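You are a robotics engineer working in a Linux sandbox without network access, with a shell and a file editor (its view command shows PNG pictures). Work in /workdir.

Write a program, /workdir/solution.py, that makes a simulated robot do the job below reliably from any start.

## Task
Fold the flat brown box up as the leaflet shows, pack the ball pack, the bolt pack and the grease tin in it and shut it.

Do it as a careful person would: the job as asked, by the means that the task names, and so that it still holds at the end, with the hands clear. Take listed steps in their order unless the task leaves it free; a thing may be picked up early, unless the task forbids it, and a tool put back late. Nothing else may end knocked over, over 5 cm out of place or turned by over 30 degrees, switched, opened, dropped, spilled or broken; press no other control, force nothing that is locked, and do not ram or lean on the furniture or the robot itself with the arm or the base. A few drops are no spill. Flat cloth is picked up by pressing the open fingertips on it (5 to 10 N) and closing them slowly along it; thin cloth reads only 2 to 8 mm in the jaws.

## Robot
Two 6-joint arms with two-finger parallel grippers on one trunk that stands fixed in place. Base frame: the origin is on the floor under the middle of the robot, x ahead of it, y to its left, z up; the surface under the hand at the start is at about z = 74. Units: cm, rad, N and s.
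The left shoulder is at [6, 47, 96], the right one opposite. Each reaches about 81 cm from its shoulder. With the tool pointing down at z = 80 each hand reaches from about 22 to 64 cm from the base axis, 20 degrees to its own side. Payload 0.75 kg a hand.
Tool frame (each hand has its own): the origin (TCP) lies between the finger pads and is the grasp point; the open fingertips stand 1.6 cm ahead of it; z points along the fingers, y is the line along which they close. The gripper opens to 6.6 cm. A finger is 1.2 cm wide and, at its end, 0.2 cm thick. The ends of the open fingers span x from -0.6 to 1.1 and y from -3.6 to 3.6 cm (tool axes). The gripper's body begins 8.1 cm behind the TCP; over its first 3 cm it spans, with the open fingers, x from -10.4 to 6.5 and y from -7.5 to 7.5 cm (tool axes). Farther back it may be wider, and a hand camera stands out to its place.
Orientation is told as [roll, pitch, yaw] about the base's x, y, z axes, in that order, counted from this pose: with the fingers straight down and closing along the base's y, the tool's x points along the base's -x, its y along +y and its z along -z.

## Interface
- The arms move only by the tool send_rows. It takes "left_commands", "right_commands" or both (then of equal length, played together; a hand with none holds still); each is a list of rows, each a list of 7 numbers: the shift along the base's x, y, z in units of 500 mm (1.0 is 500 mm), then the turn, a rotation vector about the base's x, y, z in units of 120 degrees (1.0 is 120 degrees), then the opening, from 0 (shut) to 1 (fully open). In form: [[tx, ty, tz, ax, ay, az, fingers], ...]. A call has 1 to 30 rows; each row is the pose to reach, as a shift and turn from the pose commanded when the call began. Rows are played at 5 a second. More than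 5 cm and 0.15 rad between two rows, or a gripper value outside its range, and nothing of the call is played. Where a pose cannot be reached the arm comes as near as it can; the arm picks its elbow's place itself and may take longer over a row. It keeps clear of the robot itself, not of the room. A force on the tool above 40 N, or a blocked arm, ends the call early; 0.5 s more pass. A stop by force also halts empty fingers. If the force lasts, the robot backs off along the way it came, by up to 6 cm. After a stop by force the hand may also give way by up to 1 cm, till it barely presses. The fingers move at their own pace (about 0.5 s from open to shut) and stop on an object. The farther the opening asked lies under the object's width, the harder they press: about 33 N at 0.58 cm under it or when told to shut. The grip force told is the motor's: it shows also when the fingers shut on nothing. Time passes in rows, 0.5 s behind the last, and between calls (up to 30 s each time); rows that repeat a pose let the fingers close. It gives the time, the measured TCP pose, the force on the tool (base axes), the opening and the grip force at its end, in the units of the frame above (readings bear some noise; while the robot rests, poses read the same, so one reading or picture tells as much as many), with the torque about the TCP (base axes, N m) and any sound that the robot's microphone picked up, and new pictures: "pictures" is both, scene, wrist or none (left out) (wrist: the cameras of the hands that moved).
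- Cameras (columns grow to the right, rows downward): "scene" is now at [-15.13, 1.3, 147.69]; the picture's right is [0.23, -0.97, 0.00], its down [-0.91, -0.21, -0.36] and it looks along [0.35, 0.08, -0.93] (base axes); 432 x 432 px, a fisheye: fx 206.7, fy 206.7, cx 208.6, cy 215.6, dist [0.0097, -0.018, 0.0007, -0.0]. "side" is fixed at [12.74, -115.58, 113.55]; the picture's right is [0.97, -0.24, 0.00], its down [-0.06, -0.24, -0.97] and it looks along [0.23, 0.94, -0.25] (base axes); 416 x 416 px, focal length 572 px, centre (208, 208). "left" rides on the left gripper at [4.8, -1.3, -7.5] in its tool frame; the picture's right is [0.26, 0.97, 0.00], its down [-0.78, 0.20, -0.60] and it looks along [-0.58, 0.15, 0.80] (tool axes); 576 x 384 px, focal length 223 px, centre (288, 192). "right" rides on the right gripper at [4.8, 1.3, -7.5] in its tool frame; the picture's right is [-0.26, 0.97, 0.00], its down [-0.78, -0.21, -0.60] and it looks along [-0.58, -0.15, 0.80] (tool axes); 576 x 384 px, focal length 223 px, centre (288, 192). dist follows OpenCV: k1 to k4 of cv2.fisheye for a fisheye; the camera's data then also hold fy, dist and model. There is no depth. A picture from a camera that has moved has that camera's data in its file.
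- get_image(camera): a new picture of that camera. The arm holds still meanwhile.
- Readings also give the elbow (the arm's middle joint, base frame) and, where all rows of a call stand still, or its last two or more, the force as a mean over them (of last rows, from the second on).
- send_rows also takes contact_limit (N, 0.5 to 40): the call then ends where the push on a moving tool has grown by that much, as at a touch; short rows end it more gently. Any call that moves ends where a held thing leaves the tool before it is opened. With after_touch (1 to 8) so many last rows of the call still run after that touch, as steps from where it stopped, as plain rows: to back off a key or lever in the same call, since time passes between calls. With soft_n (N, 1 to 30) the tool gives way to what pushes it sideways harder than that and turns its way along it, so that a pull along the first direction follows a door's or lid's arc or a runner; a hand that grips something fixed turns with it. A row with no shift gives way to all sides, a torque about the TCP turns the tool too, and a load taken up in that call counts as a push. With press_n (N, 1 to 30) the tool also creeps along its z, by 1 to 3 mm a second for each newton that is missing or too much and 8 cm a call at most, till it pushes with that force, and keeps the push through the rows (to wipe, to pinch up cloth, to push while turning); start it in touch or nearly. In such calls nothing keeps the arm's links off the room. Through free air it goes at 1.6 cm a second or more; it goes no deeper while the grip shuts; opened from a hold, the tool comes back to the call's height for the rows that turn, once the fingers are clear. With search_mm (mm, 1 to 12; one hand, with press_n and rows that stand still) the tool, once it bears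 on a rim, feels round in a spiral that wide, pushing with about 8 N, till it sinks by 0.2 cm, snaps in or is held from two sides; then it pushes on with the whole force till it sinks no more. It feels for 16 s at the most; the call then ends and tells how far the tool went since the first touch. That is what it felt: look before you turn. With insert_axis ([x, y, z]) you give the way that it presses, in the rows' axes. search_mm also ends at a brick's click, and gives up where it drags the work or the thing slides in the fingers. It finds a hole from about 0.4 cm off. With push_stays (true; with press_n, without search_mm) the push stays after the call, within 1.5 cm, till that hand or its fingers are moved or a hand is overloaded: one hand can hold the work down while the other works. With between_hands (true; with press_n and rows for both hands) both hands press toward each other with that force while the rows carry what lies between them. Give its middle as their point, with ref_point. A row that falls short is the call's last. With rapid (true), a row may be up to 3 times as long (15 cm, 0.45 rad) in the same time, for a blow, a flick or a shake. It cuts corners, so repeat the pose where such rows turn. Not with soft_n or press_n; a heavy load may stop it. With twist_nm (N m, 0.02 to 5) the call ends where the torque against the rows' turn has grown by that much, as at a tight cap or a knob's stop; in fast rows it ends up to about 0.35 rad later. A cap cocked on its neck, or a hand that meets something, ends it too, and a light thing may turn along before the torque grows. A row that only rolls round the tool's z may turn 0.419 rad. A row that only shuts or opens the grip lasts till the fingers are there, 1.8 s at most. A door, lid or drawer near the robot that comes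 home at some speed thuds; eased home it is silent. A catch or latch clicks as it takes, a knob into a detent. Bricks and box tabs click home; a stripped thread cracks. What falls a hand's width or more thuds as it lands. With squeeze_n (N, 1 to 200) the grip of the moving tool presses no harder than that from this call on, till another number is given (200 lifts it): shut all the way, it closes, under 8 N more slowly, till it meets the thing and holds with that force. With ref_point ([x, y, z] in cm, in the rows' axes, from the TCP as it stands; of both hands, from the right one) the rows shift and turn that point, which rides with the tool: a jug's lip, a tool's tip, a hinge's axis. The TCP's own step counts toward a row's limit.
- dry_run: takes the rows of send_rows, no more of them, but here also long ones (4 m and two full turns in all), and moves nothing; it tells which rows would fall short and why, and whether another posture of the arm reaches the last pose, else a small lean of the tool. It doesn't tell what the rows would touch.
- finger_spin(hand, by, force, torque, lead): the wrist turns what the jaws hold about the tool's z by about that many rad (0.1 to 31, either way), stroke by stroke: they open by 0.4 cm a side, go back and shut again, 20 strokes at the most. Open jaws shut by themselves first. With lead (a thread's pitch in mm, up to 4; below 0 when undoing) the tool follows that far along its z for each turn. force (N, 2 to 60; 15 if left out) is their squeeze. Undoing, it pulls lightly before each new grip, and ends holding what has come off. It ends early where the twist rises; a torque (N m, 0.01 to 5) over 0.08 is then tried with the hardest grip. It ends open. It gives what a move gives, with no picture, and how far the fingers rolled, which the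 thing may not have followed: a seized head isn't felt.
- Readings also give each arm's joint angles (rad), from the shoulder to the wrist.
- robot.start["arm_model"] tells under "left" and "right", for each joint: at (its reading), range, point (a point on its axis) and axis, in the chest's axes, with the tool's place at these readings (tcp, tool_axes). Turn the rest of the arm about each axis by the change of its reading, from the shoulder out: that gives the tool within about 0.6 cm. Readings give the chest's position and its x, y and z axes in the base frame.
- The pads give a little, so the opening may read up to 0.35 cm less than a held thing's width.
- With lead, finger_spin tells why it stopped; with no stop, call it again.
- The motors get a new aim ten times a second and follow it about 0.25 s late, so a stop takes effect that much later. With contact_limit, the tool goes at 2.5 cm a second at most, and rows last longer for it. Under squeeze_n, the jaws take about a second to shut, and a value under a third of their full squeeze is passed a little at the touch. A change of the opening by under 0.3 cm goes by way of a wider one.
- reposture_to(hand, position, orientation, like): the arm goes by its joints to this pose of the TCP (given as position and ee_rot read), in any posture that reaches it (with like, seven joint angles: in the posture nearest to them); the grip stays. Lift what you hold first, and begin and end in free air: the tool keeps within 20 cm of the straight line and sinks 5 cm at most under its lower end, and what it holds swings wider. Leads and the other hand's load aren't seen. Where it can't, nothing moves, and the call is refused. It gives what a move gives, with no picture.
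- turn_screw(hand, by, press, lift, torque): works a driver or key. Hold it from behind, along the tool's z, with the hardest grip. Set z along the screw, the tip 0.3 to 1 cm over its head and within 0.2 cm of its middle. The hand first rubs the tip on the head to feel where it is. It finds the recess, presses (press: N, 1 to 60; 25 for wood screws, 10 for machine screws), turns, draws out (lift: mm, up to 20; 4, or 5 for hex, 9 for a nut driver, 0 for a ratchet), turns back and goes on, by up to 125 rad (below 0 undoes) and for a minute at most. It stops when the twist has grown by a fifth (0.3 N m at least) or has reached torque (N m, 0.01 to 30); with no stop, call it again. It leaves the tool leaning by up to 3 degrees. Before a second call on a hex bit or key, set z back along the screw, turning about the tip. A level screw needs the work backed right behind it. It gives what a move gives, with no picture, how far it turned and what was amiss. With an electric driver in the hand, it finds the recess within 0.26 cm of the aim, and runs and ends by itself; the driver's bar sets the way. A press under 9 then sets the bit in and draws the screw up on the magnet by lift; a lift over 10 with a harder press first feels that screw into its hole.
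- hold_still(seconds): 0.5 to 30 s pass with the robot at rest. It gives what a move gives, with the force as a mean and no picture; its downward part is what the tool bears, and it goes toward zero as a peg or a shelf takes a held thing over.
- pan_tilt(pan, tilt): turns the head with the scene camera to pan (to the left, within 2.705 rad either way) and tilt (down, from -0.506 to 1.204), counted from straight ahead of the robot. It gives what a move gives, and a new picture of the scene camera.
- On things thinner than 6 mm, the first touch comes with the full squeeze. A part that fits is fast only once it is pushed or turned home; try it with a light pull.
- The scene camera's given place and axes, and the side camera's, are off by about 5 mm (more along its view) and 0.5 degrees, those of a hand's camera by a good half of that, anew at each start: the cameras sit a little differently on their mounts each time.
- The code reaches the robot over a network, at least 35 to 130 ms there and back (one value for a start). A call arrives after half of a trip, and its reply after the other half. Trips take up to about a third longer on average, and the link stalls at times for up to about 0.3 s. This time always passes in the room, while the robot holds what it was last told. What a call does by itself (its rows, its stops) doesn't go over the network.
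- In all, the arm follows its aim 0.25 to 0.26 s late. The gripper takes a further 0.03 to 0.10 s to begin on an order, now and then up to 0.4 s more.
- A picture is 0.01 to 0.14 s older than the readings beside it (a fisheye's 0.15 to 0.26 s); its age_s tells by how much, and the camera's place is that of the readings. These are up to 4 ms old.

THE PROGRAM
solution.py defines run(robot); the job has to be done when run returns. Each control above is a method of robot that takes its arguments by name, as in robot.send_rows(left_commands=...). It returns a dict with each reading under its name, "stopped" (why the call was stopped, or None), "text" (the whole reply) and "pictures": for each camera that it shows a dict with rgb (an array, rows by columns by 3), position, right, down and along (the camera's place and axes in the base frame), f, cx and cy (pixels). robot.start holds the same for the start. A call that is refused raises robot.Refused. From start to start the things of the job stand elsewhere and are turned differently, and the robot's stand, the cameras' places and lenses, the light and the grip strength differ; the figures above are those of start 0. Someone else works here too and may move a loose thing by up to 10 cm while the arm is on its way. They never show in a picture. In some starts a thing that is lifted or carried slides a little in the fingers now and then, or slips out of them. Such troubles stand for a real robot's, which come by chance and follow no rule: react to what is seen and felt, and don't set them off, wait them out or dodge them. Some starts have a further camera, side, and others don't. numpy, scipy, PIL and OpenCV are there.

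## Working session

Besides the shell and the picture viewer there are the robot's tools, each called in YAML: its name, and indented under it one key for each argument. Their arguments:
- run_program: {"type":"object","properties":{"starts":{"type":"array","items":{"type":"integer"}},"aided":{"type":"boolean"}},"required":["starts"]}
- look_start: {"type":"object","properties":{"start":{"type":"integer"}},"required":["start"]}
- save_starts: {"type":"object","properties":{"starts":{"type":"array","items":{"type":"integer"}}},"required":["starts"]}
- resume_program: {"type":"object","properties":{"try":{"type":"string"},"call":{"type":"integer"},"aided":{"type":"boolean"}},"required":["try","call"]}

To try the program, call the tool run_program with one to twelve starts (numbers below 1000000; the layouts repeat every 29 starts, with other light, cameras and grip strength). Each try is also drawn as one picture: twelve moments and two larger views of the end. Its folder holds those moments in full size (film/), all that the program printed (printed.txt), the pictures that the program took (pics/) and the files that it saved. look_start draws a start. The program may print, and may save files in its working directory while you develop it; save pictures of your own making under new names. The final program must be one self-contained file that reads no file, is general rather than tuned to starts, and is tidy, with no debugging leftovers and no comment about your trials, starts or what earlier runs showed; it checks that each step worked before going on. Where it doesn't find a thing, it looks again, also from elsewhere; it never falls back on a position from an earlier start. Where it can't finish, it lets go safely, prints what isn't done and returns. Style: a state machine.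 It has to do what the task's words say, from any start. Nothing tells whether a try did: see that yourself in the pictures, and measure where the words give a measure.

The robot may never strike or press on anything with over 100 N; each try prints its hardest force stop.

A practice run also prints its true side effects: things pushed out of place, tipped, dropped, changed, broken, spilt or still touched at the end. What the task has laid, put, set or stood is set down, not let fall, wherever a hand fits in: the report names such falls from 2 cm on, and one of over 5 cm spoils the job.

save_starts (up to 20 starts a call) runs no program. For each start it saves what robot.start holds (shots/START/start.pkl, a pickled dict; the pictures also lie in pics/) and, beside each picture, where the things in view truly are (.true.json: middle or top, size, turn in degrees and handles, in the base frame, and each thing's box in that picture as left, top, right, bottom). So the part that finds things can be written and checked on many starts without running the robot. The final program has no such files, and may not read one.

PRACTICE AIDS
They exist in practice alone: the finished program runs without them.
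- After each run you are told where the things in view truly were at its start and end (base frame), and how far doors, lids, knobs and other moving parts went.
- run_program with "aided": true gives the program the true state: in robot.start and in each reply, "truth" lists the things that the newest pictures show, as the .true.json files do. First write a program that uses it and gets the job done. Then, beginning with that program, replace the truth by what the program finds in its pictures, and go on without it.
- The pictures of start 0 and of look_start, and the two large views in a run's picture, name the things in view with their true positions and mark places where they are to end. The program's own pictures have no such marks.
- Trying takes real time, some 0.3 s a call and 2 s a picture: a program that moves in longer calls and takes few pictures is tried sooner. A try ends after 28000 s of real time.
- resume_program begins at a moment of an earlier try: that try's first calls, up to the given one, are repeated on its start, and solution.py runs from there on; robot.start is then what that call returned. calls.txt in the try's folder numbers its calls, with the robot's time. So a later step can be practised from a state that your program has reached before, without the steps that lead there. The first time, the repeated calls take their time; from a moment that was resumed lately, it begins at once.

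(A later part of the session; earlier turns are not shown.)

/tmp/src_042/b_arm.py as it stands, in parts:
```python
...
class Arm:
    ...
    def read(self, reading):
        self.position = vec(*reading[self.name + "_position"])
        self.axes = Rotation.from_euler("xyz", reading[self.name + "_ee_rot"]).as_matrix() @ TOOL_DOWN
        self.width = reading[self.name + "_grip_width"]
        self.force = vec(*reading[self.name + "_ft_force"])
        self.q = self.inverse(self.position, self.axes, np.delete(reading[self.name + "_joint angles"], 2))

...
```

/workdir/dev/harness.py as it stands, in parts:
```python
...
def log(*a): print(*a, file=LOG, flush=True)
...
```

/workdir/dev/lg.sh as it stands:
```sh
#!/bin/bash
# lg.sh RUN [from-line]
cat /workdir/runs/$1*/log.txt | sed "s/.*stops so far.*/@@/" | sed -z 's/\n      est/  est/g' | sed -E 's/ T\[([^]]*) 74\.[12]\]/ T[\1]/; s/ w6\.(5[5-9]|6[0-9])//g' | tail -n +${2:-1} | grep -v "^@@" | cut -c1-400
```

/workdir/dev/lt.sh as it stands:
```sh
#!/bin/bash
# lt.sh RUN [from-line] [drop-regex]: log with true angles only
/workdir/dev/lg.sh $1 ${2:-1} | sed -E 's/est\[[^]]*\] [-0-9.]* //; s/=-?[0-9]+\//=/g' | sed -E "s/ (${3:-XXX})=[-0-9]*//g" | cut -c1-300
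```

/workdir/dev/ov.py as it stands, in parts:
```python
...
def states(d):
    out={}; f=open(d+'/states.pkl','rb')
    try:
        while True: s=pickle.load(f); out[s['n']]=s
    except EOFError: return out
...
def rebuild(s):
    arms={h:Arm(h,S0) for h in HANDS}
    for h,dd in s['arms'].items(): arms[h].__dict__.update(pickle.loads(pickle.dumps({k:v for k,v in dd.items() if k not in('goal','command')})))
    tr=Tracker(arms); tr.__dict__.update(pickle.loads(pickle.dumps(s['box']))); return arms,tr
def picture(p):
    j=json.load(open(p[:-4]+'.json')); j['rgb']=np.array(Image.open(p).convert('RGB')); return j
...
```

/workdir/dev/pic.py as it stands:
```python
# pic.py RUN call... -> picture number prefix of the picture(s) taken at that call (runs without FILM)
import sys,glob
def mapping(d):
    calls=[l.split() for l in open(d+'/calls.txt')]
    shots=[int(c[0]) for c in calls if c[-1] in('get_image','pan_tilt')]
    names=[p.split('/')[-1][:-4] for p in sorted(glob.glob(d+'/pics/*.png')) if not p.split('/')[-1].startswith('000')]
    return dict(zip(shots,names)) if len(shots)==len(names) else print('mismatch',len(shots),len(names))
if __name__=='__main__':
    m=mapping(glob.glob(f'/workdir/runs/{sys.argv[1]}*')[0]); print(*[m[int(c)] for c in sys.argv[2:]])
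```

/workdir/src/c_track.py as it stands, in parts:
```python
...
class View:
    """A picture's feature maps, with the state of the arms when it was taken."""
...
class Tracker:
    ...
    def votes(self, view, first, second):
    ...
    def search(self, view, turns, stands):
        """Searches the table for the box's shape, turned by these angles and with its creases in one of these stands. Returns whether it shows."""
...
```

```bash
cd /workdir && dev/lg.sh 042_start6 | awk '/== fold in the back ears/{f=1} f' | cut -c1-260 | head -90
```

```text
== fold in the back ears 147 t=211
148 t=214 |l [0.12 16.22 2.06] d[0.12 0.22 0.06] e0.7 F[2 -0 2]
149 see left 1 est[39.5 -5.5] 3.5 T[39.6 -5.5] 3 FS=71/58 NS=89/91 FFE=-16/0 NFE=-20/-30 FBE=-13/0 NBE=-24/-29
150 t=216 |l [-0.11 15.91 0.52] d[-0.11 -0.09 0.02] e0.6 F[-0 1 11]
151 t=218 |r [-9.16 -11.46 6.89] d[0.07 -0.10 0.26] e0.5 F[1 1 2] w5.45
152 see right 1 est[39.4 -5.5] 3.1 T[39.6 -5.5] 3 FS=71/58 NS=89/91 FFE=-16/0 NFE=-20/-30 FBE=-13/0 NBE=-24/-29
153 t=220 |r [-9.25 -11.27 3.46] d[-0.07 0.09 -0.07] e0.3 F[1 -0 2] w5.45
154 t=221 |r [-9.33 -11.33 3.35] d[-0.07 -0.06 -0.11] e0.3 F[1 -2 2] w0.21
156 t=228 |r [-6.69 -4.75 3.55] d[0.08 0.10 -0.09] e0.1 F[-0 -1 3] w0.21
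158 t=238 |r [-5.09 -8.09 3.42] d[0.00 0.02 -0.15] e0.2 F[4 4 -4] w0.21
159 t=240 |r [-5.11 -8.11 3.44] d[-0.01 0.00 -0.13] e0.2 F[3 3 -2] w2.47
160 t=241 |r [-5.23 -8.15 9.00] d[-0.08 -0.03 -0.18] e0.4 F[-0 -0 -3] w2.47
161   ! right hand out of reach, approached as far as the arm can: row 15 (row 15: joint 2 at its end (1 is at the shoulder); short by 0.4 cm and 0.017 rad)
162   ! right hand out of reach, approached as far as the arm can: row 11 (row 11: joint 6 at its end (1 is at the shoulder); short by 1.3 cm and 0.175 rad)
162 t=248 |r [18.60 -6.51 12.70] d[7.33 4.86 6.60] e71.3 F[2 0 -1] w5.47
163 see right 0 est[39.4 -5.5] 3.1 T[39.5 -5.5] 2 FS=71/56 NS=89/89 FFE=-16/0 NFE=-20/-29 FBE=-13/-0 NBE=84/85
164   ! right hand out of reach, approached as far as the arm can: row 1 (row 1: joint 6 at its end (1 is at the shoulder); short by 0.9 cm and 0.052 rad)
164 t=250 |r [18.99 -6.05 13.51] d[8.75 5.32 10.33] e72.4 F[-2 -2 1] w5.47
165 t=251 |r [19.05 -5.93 13.63] d[8.80 5.43 10.45] e72.8 F[-0 -1 1] w0.00
== TROUBLE fold in the back ears 165 the far back ear wasn't caught
166 t=253 |l [-0.19 15.88 0.54] d[-0.13 -0.10 0.04] e0.9 F[-3 5 6]
167 t=255 |l [-0.38 17.01 8.96] d[-0.32 -0.23 -0.04] e0.7 F[-1 0 -4]
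168 t=256 |l [-2.15 21.00 16.05] d[-0.31 -0.35 0.05] e0.8 F[4 -4 -1]
169 t=258 |r [19.13 -5.97 13.73] d[8.88 5.39 10.55] e72.8 F[-0 -1 -0] w2.02
170 t=260 |r [12.71 -9.24 10.42] d[1.46 2.12 1.42] e50.2 F[4 2 -4] w2.02
171 t=262 |r [17.75 -9.92 25.44] d[8.73 5.33 9.44] e72.7 F[2 1 -2] w2.02
172   ! right hand out of reach, approached as far as the arm can: row 2 (row 2: joint 6 at its end (1 is at the shoulder); short by 0.5 cm and 0.07 rad)
172 t=264 |l [-2.18 21.40 16.15] d[-0.70 -14.24 -5.85] e47.6 F[5 -5 -1] |r [19.30 -9.84 28.02] d[24.50 22.42 6.02] e84.2 F[5 3 -1] w2.10
173 search -> 1.0
173 see scene 1 est[39.3 -5.5] 2.7 T[39.5 -5.5] 2 FS=70/56 NS=89/89 FFE=-13/0 NFE=-27/-29 FBE=-12/-0 NBE=84/85
174   ! right hand out of reach, approached as far as the arm can: row 1 (row 1: joint 6 at its end (1 is at the shoulder); short by 1.9 cm and 0.087 rad)
174 STOP a hand fell short
174 t=267 |l [-2.16 19.03 14.66] d[-0.96 1.96 -0.34] e80.0 F[-2 3 1] |r [19.45 -9.00 28.32] d[20.30 8.98 13.32] e116.3 F[-5 -3 0]
175 t=268 |l [-2.14 19.00 14.68] d[-0.95 1.93 -0.32] e80.1 F[-3 4 0]
176 t=270 |l [-2.09 20.14 18.69] d[-0.94 2.04 -0.13] e80.2 F[0 -1 -4]
177 t=271 |l [-3.84 24.06 18.84] d[-0.89 1.87 0.02] e80.4 F[5 -4 -1]
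178 t=273 |r [19.48 -8.96 28.38] d[20.33 9.02 13.38] e116.4 F[-3 -3 0]
179 t=274 |r [19.84 -9.87 31.74] d[20.74 9.13 12.92] e116.7 F[1 0 -2]
180 t=275 |r [17.41 -13.82 31.90] d[20.49 9.09 13.08] e116.4 F[5 3 -2]
181   ! right hand out of reach, approached as far as the arm can: row 3 (row 3: joint 6 at its end (1 is at the shoulder); short by 1.4 cm and 0.14 rad)
181 t=277 |l [-3.88 24.46 19.05] d[-2.25 -11.19 -2.95] e57.8 F[4 -4 -1] |r [19.27 -12.54 34.63] d[24.11 19.74 12.63] e97.4 F[-6 -2 -0]
182 search -> 1.0
182 see scene 1 est[39.3 -5.5] 2.7 T[39.5 -5.5] 2 FS=70/56 NS=90/89 FFE=-11/0 NFE=-28/-29 FBE=-12/-0 NBE=84/85
183   ! right hand out of reach, approached as far as the arm can: row 1 (row 1: joint 6 at its end (1 is at the shoulder); short by 1.7 cm and 0.087 rad)
183 STOP a hand fell short
183 t=279 |l [-3.78 21.87 18.57] d[-2.57 4.80 3.57] e91.8 F[-0 0 2] |r [19.88 -12.18 34.60] d[20.71 5.80 19.60] e130.3 F[-5 -3 0]
184 t=281 |l [-3.73 21.85 18.50] d[-2.52 4.77 3.50] e91.4 F[0 0 2]
185 t=282 |l [-4.12 23.11 22.24] d[-2.96 5.01 3.42] e91.4 F[-0 1 -4]
186 t=283 |l [-5.68 27.13 22.49] d[-2.70 4.94 3.67] e91.9 F[4 -5 -0]
187 t=285 |r [19.95 -12.16 34.69] d[20.79 5.82 19.69] e130.2 F[-3 -2 1]
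188 t=287 |r [20.14 -12.84 38.19] d[21.02 6.17 19.37] e130.5 F[0 -0 -1]
189 t=288 |r [17.73 -16.91 38.47] d[20.80 5.99 19.65] e130.5 F[7 4 1]
190   ! right hand out of reach, approached as far as the arm can: row 2 (row 2: joint 6 at its end (1 is at the shoulder); short by 0.4 cm and 0.052 rad)
190 t=289 |l [-6.02 27.78 22.99] d[-4.34 -7.85 0.99] e65.0 F[3 -3 0] |r [19.24 -16.20 41.40] d[24.07 16.09 19.40] e108.7 F[-6 0 -1]
191 search -> 1.0
191 see scene 1 est[39.3 -5.5] 2.6 T[39.5 -5.5] 2 FS=70/56 NS=90/89 FFE=-10/0 NFE=-28/-29 FBE=-12/-0 NBE=84/85
192   ! right hand out of reach, approached as far as the arm can: row 1 (row 1: joint 6 at its end (1 is at the shoulder); short by 0.9 cm and 0.035 rad)
192 t=291 |l [-5.85 25.25 22.53] d[-4.64 8.18 7.53] e98.5 F[1 -0 2] |r [20.06 -14.86 41.09] d[20.89 3.12 26.09] e141.2 F[-5 -2 -1]
193 see left 1 est[39.1 -5.3] 3.3 T[39.5 -5.5] 2 FS=69/56 NS=90/89 FFE=-11/0 NFE=-29/-29 FBE=-12/-0 NBE=84/85
194 see right 0 est[39.1 -5.3] 3.3 T[39.5 -5.5] 2 FS=69/56 NS=90/89 FFE=-11/0 NFE=-29/-29 FBE=-12/-0 NBE=84/85
== fold in the back ears 194 t=291
195   ! left hand out of reach, approached as far as the arm can: row 13 (row 13: joint 6 at its end (1 is at the shoulder); short by 0.5 cm and 0.105 rad)
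195 t=295 |l [-5.38 24.42 16.70] d[-5.38 8.42 14.70] e90.9 F[-4 3 -0]
196 see left 1 est[39.1 -5.3] 3.0 T[39.5 -5.5] 2 FS=69/56 NS=90/89 FFE=-10/0 NFE=-29/-29 FBE=-12/-0 NBE=84/85
197   ! left hand out of reach, approached as far as the arm can: row 3 (row 3: joint 6 at its end (1 is at the shoulder); short by 0.9 cm and 0.017 rad)
197 t=296 |l [-5.02 23.90 16.37] d[-5.02 7.90 15.87] e91.0 F[-4 3 0]
198   ! right hand out of reach, approached as far as the arm can: row 7 (row 7: the arm is stretched; short by 1.2 cm and 0.122 rad)
199   ! right hand out of reach, approached as far as the arm can: row 8 (row 8: the arm is stretched; short by 1.9 cm and 0.14 rad)
199 STOP a hand fell short
199 t=301 |r [24.40 -12.08 37.34] d[12.99 -0.71 31.29] e104.1 F[-3 -1 -0] w5.48
== TROUBLE fold in the back ears 199 a hand fell short
200 t=303 |l [-4.36 23.08 17.23] d[-4.36 7.08 16.73] e91.1 F[-3 2 -2]
201 t=305 |l [-4.19 23.76 26.49] d[-4.19 6.49 17.49] e91.9 F[-1 -0 -4]
202 t=306 |l [-6.42 28.35 33.06] d[-4.63 6.98 17.06] e91.7 F[1 -1 -2]
203 t=308 |r [24.39 -11.99 37.29] d[20.54 3.41 37.61] e124.6 F[-3 0 1]
204   ! right hand out of reach, approached as far as the arm can: row 13 (row 13: joint 5 at its end (1 is at the shoulder); short by 0.2 cm and 0.052 rad)
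205   ! right hand out of reach, approached as far as the arm can: row 15 (row 15: joint 6 at its end (1 is at the shoulder); short by 0.9 cm and 0.122 rad)
206   ! right hand out of reach, approached as far as the arm can: row 15 (row 15: joint 6 at its end (1 is at the shoulder); short by 0.6 cm and 0.087 rad)
206 t=319 |r [21.34 -14.12 43.62] d[15.54 0.79 34.62] e141.6 F[-9 -2 -2]
207   ! right hand out of reach, approached as far as the arm can: row 3 (row 3: the arm is stretched; short by 1.7 cm and 0.07 rad)
207 STOP a hand fell short
207 t=320 |r [24.12 -13.59 47.73] d[20.53 5.22 31.73] e154.7 F[-3 -1 -0]
END 207 t=320 est[39.1 -5.3] 3.0 T[39.5 -5.5] 2 FS=69/56 NS=90/89 FFE=-10/0 NFE=-29/-29 FBE=-12/-0 NBE=84/85
```

```bash
cd /workdir && grep -c "short by" runs/04[12]_*/log.txt; grep -h "short by" runs/041_*/log.txt runs/042_start{1,2,9,10,11,12}/log.txt | cut -c1-200 | head -20; dev/lt.sh 042_start5 1 "FS|NS|FFE|NFE|FBE|NBE|FW|WT|IW" | awk '/== tip the lid over/{f=1} f' | cut -c1-230 | head -75
```

```text
runs/041_start0/log.txt:0
runs/041_start1/log.txt:0
runs/041_start3/log.txt:0
runs/041_start4/log.txt:0
runs/041_start6/log.txt:6
runs/041_start7/log.txt:0
runs/041_start8/log.txt:0
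runs/041_start9/log.txt:0
runs/042_start1/log.txt:0
runs/042_start10/log.txt:0
runs/042_start11/log.txt:0
runs/042_start12/log.txt:0
runs/042_start2/log.txt:0
runs/042_start5/log.txt:17
runs/042_start6/log.txt:17
runs/042_start9/log.txt:0
424   ! right hand out of reach, approached as far as the arm can: row 14 (row 14: joint 5 at its end (1 is at the shoulder); short by 1.0 cm and 0.052 rad)
429   ! right hand out of reach, approached as far as the arm can: row 1 (row 1: joint 5 at its end (1 is at the shoulder); short by 0.7 cm and 0.07 rad)
433   ! right hand out of reach, approached as far as the arm can: row 14 (row 14: joint 5 at its end (1 is at the shoulder); short by 0.6 cm and 0.035 rad)
438   ! right hand out of reach, approached as far as the arm can: row 1 (row 1: joint 5 at its end (1 is at the shoulder); short by 0.7 cm and 0.07 rad)
442   ! right hand out of reach, approached as far as the arm can: row 25 (row 25: joint 6 at its end (1 is at the shoulder); short by 1.0 cm and 0.122 rad)
451   ! right hand out of reach, approached as far as the arm can: row 25 (row 25: joint 6 at its end (1 is at the shoulder); short by 0.9 cm and 0.087 rad)
== tip the lid over 392 t=707
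393 t=711 |l [-0.08 7.79 7.51] d[-0.08 -0.01 0.01] e0.3 F[1 -1 3] w4.06
394 see left 1 T[37.6 4.9] 1 BW=40 lid=-0 FWG=50 NWG=55 flap=84
395 t=713 |l [-0.11 7.81 3.40] d[-0.11 0.01 0.10] e0.3 F[1 -2 1] w4.06
396 t=715 |l [-0.10 7.81 3.38] d[-0.10 0.01 0.08] e0.2 F[-0 -2 5] w0.91
397 t=717 |l [0.24 8.27 3.42] d[0.24 0.47 0.12] e0.6 F[-6 8 4] w0.83
398 t=718 |l [0.09 8.14 3.26] d[0.09 0.34 -0.04] e0.6 F[-4 6 1] w3.96
399 t=720 |l [0.15 8.09 8.51] d[0.15 0.29 0.01] e0.3 F[0 0 -2] w3.96
400 t=724 |l [-0.10 10.99 2.41] d[-0.10 0.24 -0.09] e0.5 F[-3 3 3]
401 see left 1 T[37.6 -4.0] 0 BW=40 lid=-0 FWG=50 NWG=55 flap=84
402 see right 1 T[37.6 -4.0] 0 BW=40 FWG=50 NWG=55 flap=84
403 t=729 |l [0.24 8.82 2.56] d[0.24 0.07 0.06] e0.2 F[-4 4 2] |r [7.46 -24.13 9.86] d[-0.04 0.25 0.02] e0.8 F[2 -0 2]
405 t=738 |r [7.67 -3.58 14.39] d[0.17 -0.34 0.24] e0.6 F[-3 -3 2]
406 peek scene T[37.6 -4.2] 0 BW=40 lid=27 FWG=50 NWG=55 flap=84
== tuck in the wings 406 t=738
407 t=743 |l [-12.28 -1.37 14.61] d[-0.08 0.12 -0.07] e0.4 F[0 3 1] w0.00
408 see left 1 T[37.7 -4.2] 0 BW=90 lid=28 FWG=50 NWG=55 flap=84
409 see right 1 T[37.7 -4.2] 0 BW=90 lid=28 FWG=50 NWG=55 flap=84
410 t=748 |r [4.84 -2.63 13.73] d[0.17 -0.01 -0.10] e0.5 F[13 3 -2] |l [-8.41 -1.47 13.04] d[-0.73 -0.82 0.26] e1.4 F[-8 7 1] w0.00
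411 t=749 |r [4.16 -2.22 13.70] d[-0.51 0.39 -0.13] e0.8 F[6 1 -3] |l [-7.03 -1.10 13.13] d[0.66 -0.45 0.35] e1.4 F[-7 7 2] w0.00
412 t=752 |r [3.79 1.74 10.20] d[-0.88 0.76 0.59] e2.0 F[3 -0 9] |l [-5.65 2.16 8.45] d[2.03 0.07 0.77] e2.1 F[-1 -2 4] w0.00
413 t=755 |r [6.28 0.40 12.11] d[-1.22 1.12 0.71] e2.3 F[-0 1 5] |l [-11.50 1.38 10.84] d[0.12 -0.30 0.12] e0.5 F[0 -0 -4] w0.00
414 see left -1 T[43.9 -0.8 74.4] -46 tilt2 BW=90 lid=29 FWG=131 NWG=55 flap=84
415 see right -1 T[43.9 -0.8 74.4] -46 tilt2 BW=90 lid=29 FWG=131 NWG=55 flap=84
416 see scene -1 T[43.9 -0.8 74.4] -46 tilt2 BW=90 lid=29 FWG=131 NWG=55 flap=84
== TROUBLE tuck in the wings 416 the box isn't where it was
417 t=758 |l [-11.53 1.30 10.96] d[-0.03 -0.08 0.12] e0.1 F[1 -0 -3] w2.00
418 t=760 |l [-13.21 1.77 14.43] d[-0.04 -0.13 0.15] e0.4 F[1 -7 -2] w2.00
419 t=761 |l [-15.04 5.80 16.13] d[0.09 -0.12 0.13] e0.3 F[0 -6 -1] w2.00
420 t=763 |r [6.19 0.46 12.18] d[-0.09 0.05 0.07] e0.3 F[1 -0 -1]
421 t=764 |r [5.81 -1.62 14.34] d[-0.57 0.38 -0.57] e1.0 F[5 4 -3]
422 t=765 |r [4.21 -5.93 15.75] d[-0.13 0.05 -0.25] e0.3 F[6 4 -2]
423 t=770 |l [-1.64 33.72 21.90] d[-0.26 -0.01 -0.10] e0.4 F[-5 0 -1] w6.39 |r [-2.02 -34.28 22.08] d[-0.00 -0.01 0.08] e0.2 F[5 1 0]
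424 search -> 1.0
424 see scene 1 T[43.8 0.1] -51 BW=63 lid=28 FWG=75 NWG=55 flap=84
425 t=776 |l [-14.35 9.56 20.01] d[-0.07 0.12 0.01] e0.4 F[-5 -2 -1] w6.39 |r [13.65 -11.70 23.75] d[-0.11 -0.09 -0.25] e0.7 F[-1 -7 -2]
426 see left 1 T[43.8 0.1] -51 BW=63 lid=28 FWG=75 NWG=55 flap=84
427 see right 1 T[43.8 0.1] -51 BW=63 lid=28 FWG=75 NWG=55 flap=84
== tip the lid over 427 t=776
428   ! left hand out of reach, approached as far as the arm can: row 11 (row 11: joint 2 at its end (1 is at the shoulder); short by 2.2 cm and 0.087 rad)
428 STOP a hand fell short
428 t=780 |l [-7.70 6.66 6.08] d[-7.70 -1.14 -1.42] e19.2 F[-8 -1 4] w3.99
== TROUBLE tip the lid over 428 a hand fell short
429 t=782 |l [-7.81 6.68 6.16] d[-3.70 -0.47 2.57] e9.6 F[-18 -4 4] w6.00
430   ! left hand out of reach, approached as far as the arm can: row 2 (row 2: joint 2 at its end (1 is at the shoulder); short by 2.1 cm and 0.087 rad)
430 STOP a hand fell short
430 t=783 |l [-9.46 6.50 4.90] d[-5.85 -0.89 -4.10] e14.1 F[8 3 16] w5.99
431 t=785 |l [-7.30 8.33 16.60] d[0.68 0.01 0.60] e3.8 F[10 2 -1] w6.00
432 t=787 |r [14.16 -11.30 23.76] d[-0.01 0.19 0.00] e0.1 F[-1 -6 0]
433 t=788 |r [15.02 -11.96 27.58] d[0.05 0.14 -0.00] e0.3 F[0 1 -2]
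434 t=790 |r [16.93 -16.09 27.84] d[0.09 0.07 0.26] e0.6 F[1 6 1]
435 t=792 |l [-27.20 11.94 22.47] d[0.60 -0.06 0.47] e2.8 F[6 1 1] w6.52 |r [25.24 -30.38 22.01] d[-0.03 0.14 0.01] e0.3 F[1 5 2]
436 search -> 1.0
436 see scene 1 T[43.3 0.8] -51 BW=47 lid=28 FWG=75 NWG=55 flap=84
437 t=797 |l [-14.28 9.59 20.15] d[-0.05 0.08 0.15] e1.0 F[-5 -1 -1] w6.52 |r [13.61 -11.79 23.86] d[-0.09 -0.11 -0.14] e0.4 F[-1 -6 -2]
438 see left 1 T[43.3 0.8] -51 BW=47 lid=28 FWG=75 NWG=55 flap=84
439 see right 1 T[43.3 0.8] -51 BW=47 lid=28 FWG=75 NWG=55 flap=84
== tip the lid over 439 t=797
440 t=801 |l [0.41 7.74 9.40] d[0.41 -0.06 1.90] e1.7 F[-5 -1 2] w4.00
441 see left 1 T[43.3 0.8] -51 BW=47 lid=28 FWG=75 NWG=55 flap=84
442 t=804 |l [0.41 7.79 4.43] d[0.41 -0.01 1.13] e1.4 F[-11 -2 5] w4.00
443 t=805 |l [0.47 7.75 4.45] d[0.47 -0.05 1.15] e1.7 F[-5 -1 8] w0.88
444 t=808 |l [1.37 7.67 4.51] d[1.37 -0.13 1.21] e2.4 F[7 -5 7] w0.89
445 t=810 |l [1.34 7.76 4.52] d[1.34 -0.04 1.22] e2.2 F[-4 4 1] w3.99
446 t=811 |l [-0.08 7.73 7.91] d[-0.08 -0.07 -0.59] e0.6 F[-0 -0 -2] w3.99
447 t=815 |l [-0.04 10.72 1.83] d[-0.04 -0.03 -0.67] e0.7 F[-3 3 3]
448 see left 1 T[38.1 -4.7] -1 BW=47 lid=27 FWG=75 NWG=55 flap=84
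449 see right 1 T[38.1 -4.7] -1 BW=47 lid=27 FWG=75 NWG=55 flap=84
450 t=821 |l [0.00 8.77 2.58] d[0.00 0.02 0.08] e0.6 F[-3 2 2] |r [7.55 -19.15 15.35] d[0.05 -0.03 0.10] e0.6 F[1 0 2]
451 t=827 |r [7.68 -3.24 14.10] d[0.18 0.00 -0.06] e0.2 F[-3 -2 0]
452 peek scene T[38.1 -4.7] -1 BW=47 lid=46 FWG=75 NWG=55 flap=84
== tuck in the wings 452 t=827
453 t=832 |l [-12.37 -1.38 14.63] d[-0.17 0.11 -0.05] e0.5 F[-0 -1 2] w0.00
454 see left 1 T[38.1 -4.7] -1 BW=80 lid=46 FWG=75 NWG=55 flap=84
455 see right 1 T[38.1 -4.7] -1 BW=80 lid=46 FWG=75 NWG=55 flap=84
```

```bash
cd /workdir && dev/lg.sh 042_start5 1 | sed -E "s/ (FS|NS|FFE|NFE|FBE|NBE|FW|WT|IW)=[-0-9\/]*//g" | awk '/== tuck in the wings 452/{f=1} f' | cut -c1-230 | head -64
```

```text
== tuck in the wings 452 t=827
453 t=832 |l [-12.37 -1.38 14.63] d[-0.17 0.11 -0.05] e0.5 F[-0 -1 2] w0.00
454 see left 1 est[38.2 -4.2] -0.2 T[38.1 -4.7] -1 BW=88/80 lid=26/46 FWG=73/75 NWG=60/55 flap=87/84
455 see right 1 est[38.1 -4.3] -0.2 T[38.1 -4.7] -1 BW=88/80 lid=27/46 FWG=74/75 NWG=60/55 flap=87/84
456 t=837 |r [4.83 -3.35 14.14] d[0.16 -0.20 0.01] e0.4 F[12 3 -2] |l [-8.13 -1.62 13.28] d[-0.45 -0.46 0.14] e1.4 F[-8 8 1] w0.00
457 t=838 |r [4.60 -3.23 14.05] d[-0.07 -0.08 -0.09] e0.4 F[13 4 -2] |l [-7.70 -1.62 13.34] d[-0.02 -0.46 0.20] e1.5 F[-8 3 2] w0.00
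458 t=842 |r [3.40 1.14 9.53] d[-1.28 0.37 -0.34] e1.9 F[3 -1 2] |l [-6.38 1.04 10.02] d[1.30 -0.84 2.06] e2.9 F[-5 -1 12] w0.00
459 t=844 |r [5.57 0.58 12.35] d[-1.93 1.29 0.95] e3.3 F[-0 1 4] |l [-11.40 1.37 10.94] d[0.22 -0.07 -0.04] e0.1 F[0 0 -4] w0.00
460 see left -1 est[38.1 -4.3] -0.2 T[43.9 -1.1 74.7] -39 tilt4 BW=89/90 lid=54/27 FWG=88/132 NWG=88/44 flap=87/84
461 see right -1 est[38.1 -4.3] -0.2 T[43.9 -1.1 74.7] -39 tilt4 BW=89/90 lid=54/27 FWG=88/132 NWG=88/44 flap=87/84
462 see scene -1 est[38.1 -4.3] -0.2 T[44.3 -1.2 74.7] -41 tilt4 BW=89/90 lid=54/28 FWG=88/131 NWG=88/44 flap=87/84
== TROUBLE tuck in the wings 462 the box isn't where it was
463 t=847 |l [-11.54 1.29 11.03] d[-0.14 -0.08 0.08] e0.4 F[0 -0 -4] w2.00
464 t=849 |l [-13.12 1.88 14.56] d[-0.07 -0.01 0.17] e0.3 F[0 -6 -2] w2.00
465 t=850 |l [-15.01 5.85 15.94] d[0.06 -0.04 -0.06] e0.3 F[1 -6 -1] w2.00
466 t=852 |r [5.32 0.53 12.23] d[-0.25 -0.05 -0.12] e0.5 F[5 3 -4]
467 t=853 |r [5.57 -1.98 15.05] d[-0.15 -0.14 -0.08] e0.2 F[4 3 -3]
468 t=854 |r [3.63 -5.89 16.02] d[-0.10 -0.05 0.02] e0.4 F[6 3 -1]
469 t=860 |l [-2.49 34.11 21.95] d[-0.24 -0.18 -0.05] e0.3 F[-5 3 -2] w6.40 |r [-2.07 -33.78 21.98] d[-0.03 -0.07 -0.02] e0.5 F[4 1 1]
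470 search -> 1.0
470 see scene 1 est[44.0 1.6] -42.9 T[43.7 1.2] -44 BW=50/56 lid=25/28 FWG=61/81 NWG=60/44 flap=87/84
471 t=865 |l [-13.15 11.39 20.15] d[-0.12 0.29 0.15] e0.4 F[-6 -2 -0] w6.40 |r [12.27 -13.17 23.77] d[0.02 0.02 -0.23] e0.3 F[-2 -7 -2]
472 see left 1 est[43.9 1.8] -44.2 T[43.7 1.2] -44 BW=50/56 lid=25/28 FWG=62/81 NWG=60/44 flap=87/84
473 see right 1 est[43.9 1.8] -44.3 T[43.7 1.2] -44 BW=50/56 lid=25/28 FWG=62/81 NWG=60/44 flap=87/84
== tip the lid over 473 t=865
474 t=869 |l [-0.38 7.70 5.88] d[-0.38 -0.10 -1.62] e1.6 F[12 1 -1] w4.00
475 see left 1 est[43.9 1.9] -43.8 T[43.7 1.2] -44 BW=50/56 lid=25/28 FWG=62/81 NWG=60/44 flap=87/84
476 t=870 |l [-0.11 7.69 2.88] d[-0.11 -0.11 -0.42] e0.4 F[13 -0 -2] w4.00
477 t=872 |l [-0.11 7.71 2.89] d[-0.11 -0.09 -0.41] e0.4 F[7 1 0] w0.89
478 t=874 |l [0.03 7.90 3.25] d[0.03 0.10 -0.05] e0.9 F[3 -4 -5] w0.89
479 t=876 |l [0.09 7.82 3.50] d[0.09 0.02 0.20] e0.6 F[4 -3 -2] w3.99
480 t=877 |l [0.21 7.56 8.87] d[0.21 -0.24 0.37] e0.5 F[-0 -0 -3] w3.99
481 t=881 |l [0.03 10.59 2.96] d[0.03 -0.16 0.46] e0.4 F[-4 3 3]
482 see left 1 est[37.6 -3.8] -0.5 T[37.6 -4.3] -1 BW=49/56 lid=24/28 FWG=79/81 NWG=60/44 flap=87/84
483 see right 1 est[37.6 -3.8] -0.4 T[37.6 -4.3] -1 BW=49/56 lid=25/28 FWG=80/81 NWG=61/44 flap=87/84
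484 t=887 |l [0.15 8.81 2.70] d[0.15 0.06 0.20] e0.4 F[-3 4 2] |r [7.37 -18.20 15.88] d[-0.13 0.06 0.08] e0.7 F[2 -1 2]
485 t=893 |r [7.61 -3.40 14.28] d[0.11 -0.16 0.13] e0.4 F[-4 -3 1]
486 peek scene est[37.6 -3.8] -0.4 T[37.6 -4.3] -1 BW=90/56 lid=29/46 FWG=80/81 NWG=61/44 flap=87/84
== tuck in the wings 486 t=893
487 t=898 |l [-12.08 -1.52 14.74] d[0.12 -0.04 0.06] e0.4 F[0 -1 2] w0.01
488 see left 1 est[37.7 -3.9] -0.1 T[37.6 -4.3] -1 BW=88/78 lid=25/45 FWG=80/81 NWG=60/44 flap=87/84
489 see right 1 est[37.6 -3.9] -0.2 T[37.6 -4.3] -1 BW=88/79 lid=26/45 FWG=80/81 NWG=60/44 flap=87/84
490 t=902 |r [4.95 -3.34 14.25] d[0.28 -0.06 0.04] e0.7 F[14 3 -2] |l [-8.71 -1.68 13.24] d[-1.02 -0.41 -0.02] e1.3 F[-10 7 1] w0.01
491 t=903 |r [4.93 -3.36 14.25] d[0.26 -0.08 0.04] e0.7 F[12 3 -3] |l [-8.49 -1.80 13.31] d[-0.81 -0.53 0.05] e1.6 F[-11 7 0] w0.01
492 t=904 |r [4.94 -3.39 14.21] d[0.27 -0.11 0.00] e0.8 F[11 1 -2] |l [-8.29 -1.89 13.45] d[-0.61 -0.61 0.19] e2.0 F[-13 6 0] w0.01
493 t=905 |r [4.08 -2.88 14.27] d[-0.59 0.40 0.06] e0.9 F[8 -3 -1] |l [-5.95 -1.10 13.67] d[1.74 0.17 0.41] e2.6 F[-9 6 4] w0.01
494 t=909 |r [3.52 1.10 9.31] d[-1.15 0.30 -0.52] e2.6 F[8 -3 4] |l [-4.35 2.59 9.25] d[3.34 0.67 1.33] e3.1 F[-3 1 8] w0.01
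495 t=912 |r [7.01 0.35 12.95] d[-0.49 1.06 1.56] e2.2 F[4 5 4] |l [-11.66 1.53 10.90] d[-0.04 0.05 -0.04] e0.3 F[2 -0 -4] w0.01
496 see left -1 est[37.6 -3.9] -0.2 T[46.3 -8.5 77.7] -62 tilt24 BW=89/69 lid=54/75 FWG=88/148 NWG=88/45 flap=87/64
497 see right -1 est[37.6 -3.9] -0.2 T[46.3 -8.6 77.7] -62 tilt24 BW=89/69 lid=54/75 FWG=88/148 NWG=88/45 flap=87/64
498 see scene -1 est[37.6 -3.9] -0.2 T[46.3 -8.6 77.7] -62 tilt24 BW=89/69 lid=54/75 FWG=88/148 NWG=88/45 flap=87/64
== TROUBLE tuck in the wings 498 the box isn't where it was
499 t=915 |l [-11.68 1.45 11.00] d[-0.02 -0.08 0.10] e0.1 F[1 -1 -3] w1.99
500 t=916 |l [-13.33 2.09 14.37] d[-0.01 0.05 0.01] e0.3 F[2 -7 -2] w1.99
501 t=918 |l [-15.39 6.02 16.05] d[-0.06 -0.01 0.05] e0.3 F[1 -7 -2] w1.99
502 t=919 |r [7.01 0.36 13.17] d[0.00 0.01 0.22] e0.3 F[3 2 -0]
503 t=921 |r [6.61 -1.82 15.53] d[-0.42 0.25 -0.18] e0.5 F[4 4 -3]
504 t=922 |r [4.98 -6.09 15.92] d[-0.06 -0.01 -0.08] e0.1 F[5 3 -2]
505 t=927 |l [-1.89 33.72 21.84] d[-0.19 -0.18 -0.16] e0.2 F[-4 2 -1] w6.37 |r [-1.40 -34.00 22.11] d[0.12 0.10 0.11] e0.7 F[4 2 1]
506 search -> 1.0
506 see scene 1 est[44.8 -9.9] -74.6 T[45.5 -10.4] -76 BW=84/51 lid=29/48 FWG=60/92 NWG=54/45 flap=87/70
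507 t=932 |l [-17.01 2.70 20.23] d[-0.09 0.11 0.23] e0.4 F[-6 -4 -1] w6.37 |r [17.49 -4.66 23.78] d[0.14 0.12 -0.22] e0.1 F[0 -3 -1]
508 see left 1 est[45.0 -9.9] -75.3 T[45.5 -10.4] -76 BW=84/51 lid=29/48 FWG=60/92 NWG=54/45 flap=87/70
509 see right 1 est[45.0 -9.9] -75.5 T[45.5 -10.4] -76 BW=84/51 lid=29/48 FWG=60/92 NWG=54/45 flap=87/70
```

```bash
cd /workdir && dev/lg.sh 042_start9 1 | sed -E "s/ (FS|NS|FFE|NFE|FBE|NBE|FW|WT|IW)=[-0-9\/]*//g" | awk '/== press the lid shut/{f=1} f' | cut -c1-200 | head -12; for r in 042_start9 042_start2; do n=$(grep -m1 "favours {'lid'" runs/$r/log.txt | cut -d' ' -f1); echo $r $n $(python3 dev/pic.py $r $((n-1)) $n); done
```

```text
== press the lid shut 431 t=755
432 t=757 |r [-0.03 3.00 5.36] d[-0.03 -0.35 -0.16] e0.9 F[-5 -5 10]
434 t=770 |r [0.04 3.12 14.62] d[0.04 -0.23 -0.10] e0.3 F[0 -0 -3] |l [-0.03 12.43 10.87] d[-0.03 -0.32 -0.13] e0.4 F[4 -6 -3]
435 see left 1 est[38.8 -4.8] 7.5 T[39.1 -4.8] 8 BW=90/90 lid=88/92 FWG=88/88 NWG=88/88 flap=88/88
436 see right 1 est[38.8 -4.7] 7.4 T[39.1 -4.8] 8 BW=90/90 lid=87/92 FWG=88/88 NWG=88/88 flap=88/88
438 favours {'lid': 91} {'lid': 72} -> 0.58
== TROUBLE press the lid shut 438 the lid doesn't stay shut
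439 t=772 |l [-0.22 12.59 10.87] d[-0.00 0.04 0.00] e0.1 F[3 -5 -1]
440 t=774 |l [-0.05 14.43 14.25] d[0.16 0.17 -0.08] e0.2 F[4 -5 -2]
441 t=775 |l [-1.75 18.33 16.14] d[-0.07 -0.15 0.14] e0.2 F[4 -5 -1]
442 t=777 |r [-0.07 3.30 14.85] d[0.08 0.08 0.24] e0.3 F[1 1 -2]
443 t=778 |r [-0.05 1.84 18.13] d[0.09 0.11 -0.08] e0.2 F[-0 -0 -4]
042_start9 438 474_left 475_right
042_start2 413 448_left 449_right
```

```bash
cd /workdir && python3 dev/ov.py 042_start9 2 640 474_left@436 475_right@436 && cp v/o.png v/a.png && python3 dev/ov.py 042_start2 2 640 448_left@411 449_right@411 && python3 -c "
from PIL import Image
a,b=Image.open('v/a.png'),Image.open('v/o.png'); W=Image.new('RGB',(a.size[0],a.size[1]+b.size[1])); W.paste(a,(0,0)); W.paste(b,(0,a.size[1])); W.save('v/o.png')"
```

```text
(no output)
```

View /workdir/v/o.png

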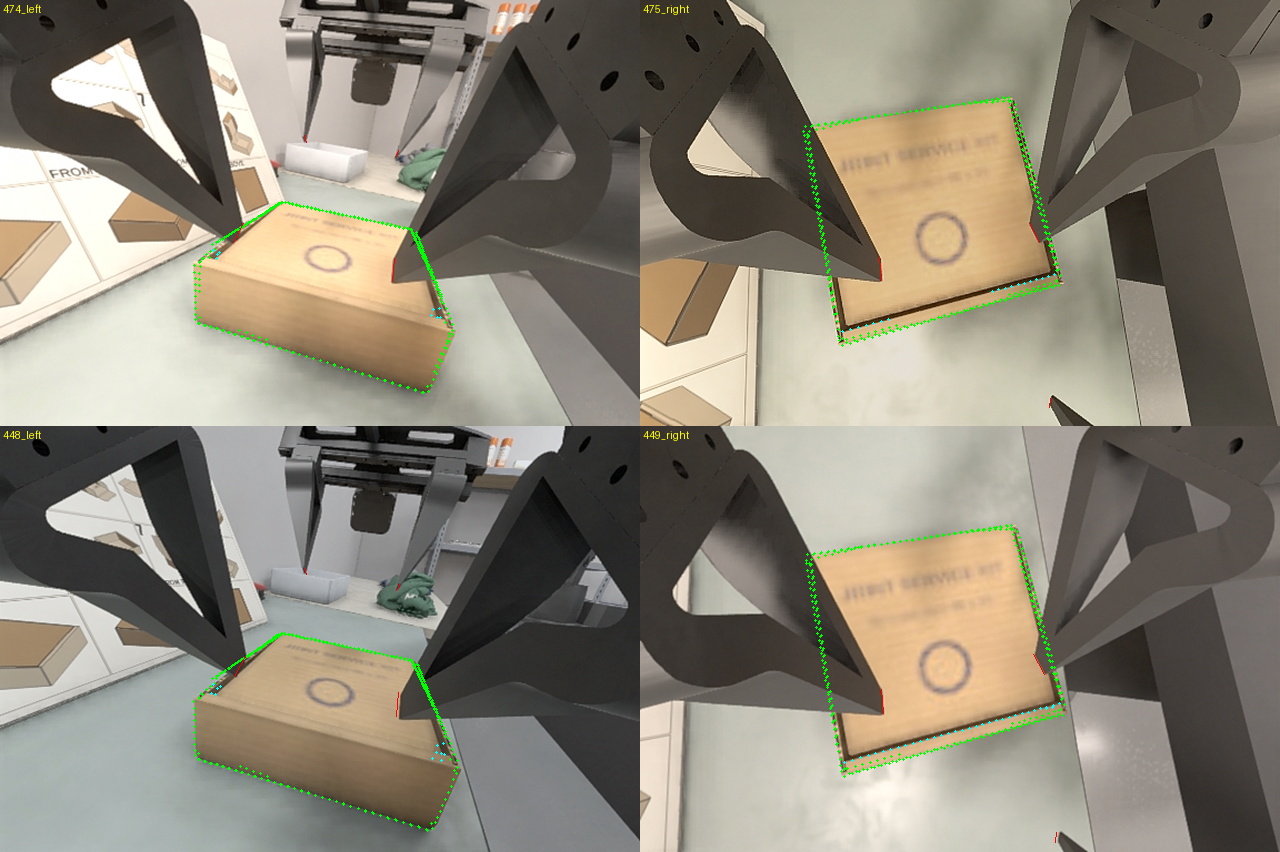

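```bash
cd /workdir && cat > dev/lidv.py <<'E'
import sys,re,time
exec(open('/workdir/dev/ov.py').read().split("if __name__")[0])
exec(open('/workdir/dev/pic.py').read().split("if __name__")[0])
for d in sorted(glob.glob(f'/workdir/runs/{sys.argv[1]}_*')):
    ST=states(d); M=mapping(d)
    L=open(d+'/log.txt').read()
    m=re.search(r"(\d+) favours \{'lid': 91",L)
    if not m or not M: continue
    n=int(m[1]); out=[]
    later=[k for k in M if k>n and M[k].endswith('scene')][:2]
    for k in [n-1,n]+later:
        s=ST.get(k) or ST.get(k+1)
        arms,tr=rebuild(s); v=View(M[k].split('_')[1],picture(f'{d}/pics/{M[k]}.png'),arms)
        for lo in (72,80):
            w=tr.votes(v,{'lid':91},{'lid':lo}); out.append(f'{v.name[0]}{lo}:{w.sum()}/{len(w)}')
        out.append(f'hb{tr.half_brown[v.name]:.2f} ')
    print(d[-11:],*out)
E
python3 dev/lidv.py "04[12]"
```

```text
/041_start0 l72:45/48 l80:2/5 hb0.31  r72:13/15 r80:1/3 hb0.33  s72:68/69 s80:23/25 hb0.31  s72:103/108 s80:29/34 hb0.31 
/041_start3 l72:50/59 l80:3/8 hb0.28  r72:11/11 r80:1/4 hb0.27  s72:63/68 s80:24/26 hb0.22  s72:95/107 s80:30/34 hb0.22 
/041_start4 l72:53/58 l80:8/9 hb0.22  r72:11/13 r80:2/4 hb0.26  s72:66/66 s80:26/26 hb0.25  s72:109/111 s80:36/38 hb0.25 
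/041_start7 l72:71/78 l80:8/14 hb0.30  r72:15/15 r80:0/1 hb0.24  s72:51/58 s80:11/19 hb0.25  s72:81/99 s80:15/27 hb0.25 
/041_start8 l72:66/73 l80:9/15 hb0.25  r72:12/13 r80:2/4 hb0.21  s72:48/49 s80:20/20 hb0.25  s72:108/114 s80:35/39 hb0.25 
/041_start9 l72:50/70 l80:8/13 hb0.33  r72:11/13 r80:2/4 hb0.42  s72:66/72 s80:23/30 hb0.36  s72:104/119 s80:32/42 hb0.36 
/042_start1 l72:58/62 l80:7/10 hb0.18  r72:13/16 r80:1/3 hb0.16  s72:66/70 s80:21/25 hb0.21  s72:105/113 s80:31/37 hb0.21 
042_start12 l72:45/53 l80:1/6 hb0.32  r72:11/11 r80:2/2 hb0.35  s72:60/62 s80:20/23 hb0.34  s72:105/109 s80:30/34 hb0.34 
/042_start2 l72:58/61 l80:9/11 hb0.20  r72:17/19 r80:2/5 hb0.35  s72:65/71 s80:25/28 hb0.24  s72:112/123 s80:38/43 hb0.24 
/042_start9 l72:37/69 l80:9/13 hb0.34  r72:13/16 r80:3/4 hb0.42  s72:138/148 s80:63/71 hb0.34  s72:44/46 s80:22/25 hb0.34 
```

```bash
cd /workdir && f(){ dev/lg.sh $1 1 | sed -E "s/ est\[.*//" | awk "/== $2/{f=1} /== $3/{f=0} f" | cut -c1-150 | head -${4:-60}; }; f 042_start1 "pack the grease" "tip the lid"; f 042_start9 "pack the ball" "pack the grease" 80 | grep -v "see\|peek"; 
```

```text
== pack the grease tin 359 t=647
360 t=650 |l [3.85 22.50 21.20] d[-0.12 0.09 0.20] e0.5 F[7 -4 1] w0.00
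361 item grease tin [60.0 14.6] 0.0 [60.4 14.5 75.0] -17.0
362 t=653 |l [22.33 9.34 4.45] d[0.16 0.11 -0.05] e0.4 F[2 -1 2]
363 item grease tin [59.9 14.8] 0.0 [60.4 14.5 75.0] -17.0
364 t=655 |l [22.01 9.30 0.57] d[-0.05 -0.13 -0.03] e0.3 F[-2 0 2]
365 t=656 |l [22.10 9.27 0.56] d[0.04 -0.16 -0.04] e0.5 F[4 -1 3] w5.16
366 t=659 |l [16.18 21.80 4.12] d[0.20 0.01 0.02] e0.2 F[8 -2 -3] w5.16
367 t=661 |l [15.76 21.69 0.58] d[-0.22 -0.10 -0.02] e0.4 F[-3 0 5] w5.16
368 t=663 |l [15.76 21.68 0.60] d[-0.22 -0.11 -0.00] e0.3 F[-1 -0 0]
369 t=665 |l [15.73 21.70 6.04] d[-0.25 -0.09 -0.06] e0.3 F[2 0 -3]
370 t=667 |l [4.02 22.45 21.14] d[0.05 0.04 0.14] e0.1 F[6 -2 -0] w0.00
371 item grease tin [53.9 27.0] 0.0 [54.3 27.0 75.0] -47.0
372 see left -1
373 see scene 1
374 t=670 |l [15.72 21.65 4.45] d[-0.11 0.06 -0.05] e0.4 F[2 -1 3]
375 item grease tin [53.9 27.1] 0.0 [54.3 27.0 75.0] -47.0
376 t=672 |l [15.73 21.68 0.52] d[-0.10 -0.01 -0.08] e0.3 F[-1 0 2]
377 t=674 |l [15.68 21.68 0.47] d[-0.15 -0.01 -0.13] e0.6 F[-5 2 3] w5.18
378 t=679 |l [-0.14 -3.60 7.81] d[-0.14 -0.10 -0.09] e0.3 F[-6 9 -1] w5.18
379 t=681 |l [-0.04 -3.42 0.72] d[-0.04 0.08 -0.16] e0.3 F[-3 4 4] w5.18
380 t=683 |l [-0.05 -3.40 0.70] d[-0.05 0.10 -0.18] e0.4 F[-0 2 0]
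381 t=685 |l [0.09 -3.62 10.26] d[0.09 -0.12 0.08] e0.5 F[-1 -0 -4]
382 item grease tin [37.7 2.2] 0.0 [38.1 2.2 75.3] -48.0
383 peek scene
== pack the grease tin 351 t=627
352 t=630 |l [4.29 22.42 21.04] d[0.00 -0.06 0.04] e0.4 F[5 -4 -0] w0.00
353 item grease tin [51.3 26.7] 0.0 [52.2 26.9 75.0] -16.0
354 see left -1
355 see scene 1
356 t=633 |l [13.54 21.21 4.58] d[-0.02 0.07 0.08] e0.2 F[0 -0 1]
357 item grease tin [51.3 26.8] 0.0 [52.2 26.9 75.0] -16.0
358 t=635 |l [13.48 21.12 0.56] d[-0.08 -0.12 -0.04] e0.2 F[-0 -0 2]
359 t=636 |l [13.39 21.20 0.51] d[-0.17 -0.04 -0.09] e0.2 F[-5 1 2] w5.20
360 t=641 |l [-0.03 -3.49 7.77] d[-0.03 0.01 -0.13] e0.4 F[-6 9 0] w5.20
361 t=644 |l [-0.21 -3.27 0.64] d[-0.21 0.23 -0.24] e0.4 F[-5 6 4] w5.20
362 t=645 |l [-0.25 -3.19 0.30] d[-0.25 0.31 -0.58] e0.8 F[-0 2 2]
363 t=647 |l [-0.05 -3.65 10.20] d[-0.05 -0.15 0.02] e0.5 F[-1 0 -2]
364 item grease tin [37.6 2.4] 0.0 [38.6 2.3 75.3] -16.0
365 peek scene
== pack the ball pack 345 t=614
346 t=618 |l [5.04 22.68 21.00] d[-0.35 0.01 0.00] e0.4 F[5 -4 1] w0.01
348 t=620 |l [4.94 9.71 20.74] d[-0.21 0.04 -0.26] e0.3 F[-6 6 -2] w0.01
350 t=624 |l [-6.39 16.92 21.14] d[0.33 0.03 0.14] e0.3 F[4 -4 1] w0.01
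352 t=626 |l [7.27 16.46 21.22] d[-0.00 -0.17 0.22] e0.1 F[-7 4 -1] w0.01
354 t=631 |l [-0.57 30.77 20.68] d[-0.11 -0.00 -0.32] e0.6 F[6 -2 1] w0.01
355 item ball pack [28.7 35.7] -34.0 [28.5 35.3 75.0] -34.0
358 t=635 |l [-8.11 29.83 4.63] d[-0.05 -0.26 0.13] e0.3 F[1 -0 2]
359 item ball pack [28.5 35.5] -34.0 [28.5 35.3 75.0] -34.0
360 t=636 |l [-8.25 29.99 0.64] d[0.01 0.09 0.04] e0.2 F[1 -1 2]
361 t=638 |l [-8.31 30.02 0.59] d[-0.04 0.13 -0.01] e0.3 F[-1 0 3] w3.73
362 t=643 |l [-2.84 3.12 7.67] d[0.16 0.42 -0.23] e0.9 F[-5 6 -0] w3.73
363 t=645 |l [-3.00 2.80 0.93] d[0.00 0.10 0.05] e0.7 F[-2 2 4] w3.73
364 t=646 |l [-3.19 3.04 0.48] d[-0.19 0.34 -0.40] e0.8 F[0 1 2] w5.12
365 t=648 |l [-3.03 2.88 10.39] d[-0.03 0.18 0.21] e0.5 F[-0 1 -4] w5.12
366 item ball pack [34.3 8.4] -90.0 [34.4 8.3 75.3] -89.0
== pack the bolt pack 367 t=648
368 t=651 |l [5.11 21.87 20.95] d[-0.03 -0.25 -0.05] e0.4 F[1 -2 -2] w0.01
369 item bolt pack [51.0 26.6] -74.0 [51.1 26.3 75.0] -75.0
372 t=655 |l [13.98 20.45 4.79] d[-0.12 -0.01 0.29] e0.2 F[1 -1 2]
373 item bolt pack [50.9 26.6] -74.0 [51.1 26.3 75.0] -75.0
374 t=656 |l [14.11 20.33 0.56] d[0.11 -0.14 -0.04] e0.2 F[1 -0 2]
375 t=658 |l [14.11 20.31 0.52] d[0.11 -0.15 -0.08] e0.2 F[-0 -0 3] w3.27
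376 t=662 |l [3.12 2.84 7.74] d[0.02 0.14 -0.16] e0.3 F[-5 7 0] w3.27
377 t=664 |l [3.32 2.81 0.91] d[0.22 0.11 0.03] e0.3 F[3 -3 10] w3.27
378 t=666 |l [3.07 3.06 0.45] d[-0.03 0.36 -0.43] e0.9 F[-1 2 2] w4.68
379 t=668 |l [3.37 2.76 10.26] d[0.27 0.06 0.08] e0.5 F[-0 1 -3] w4.68
380 item bolt pack [40.6 8.8] -90.0 [40.7 8.7 75.3] -89.0
```

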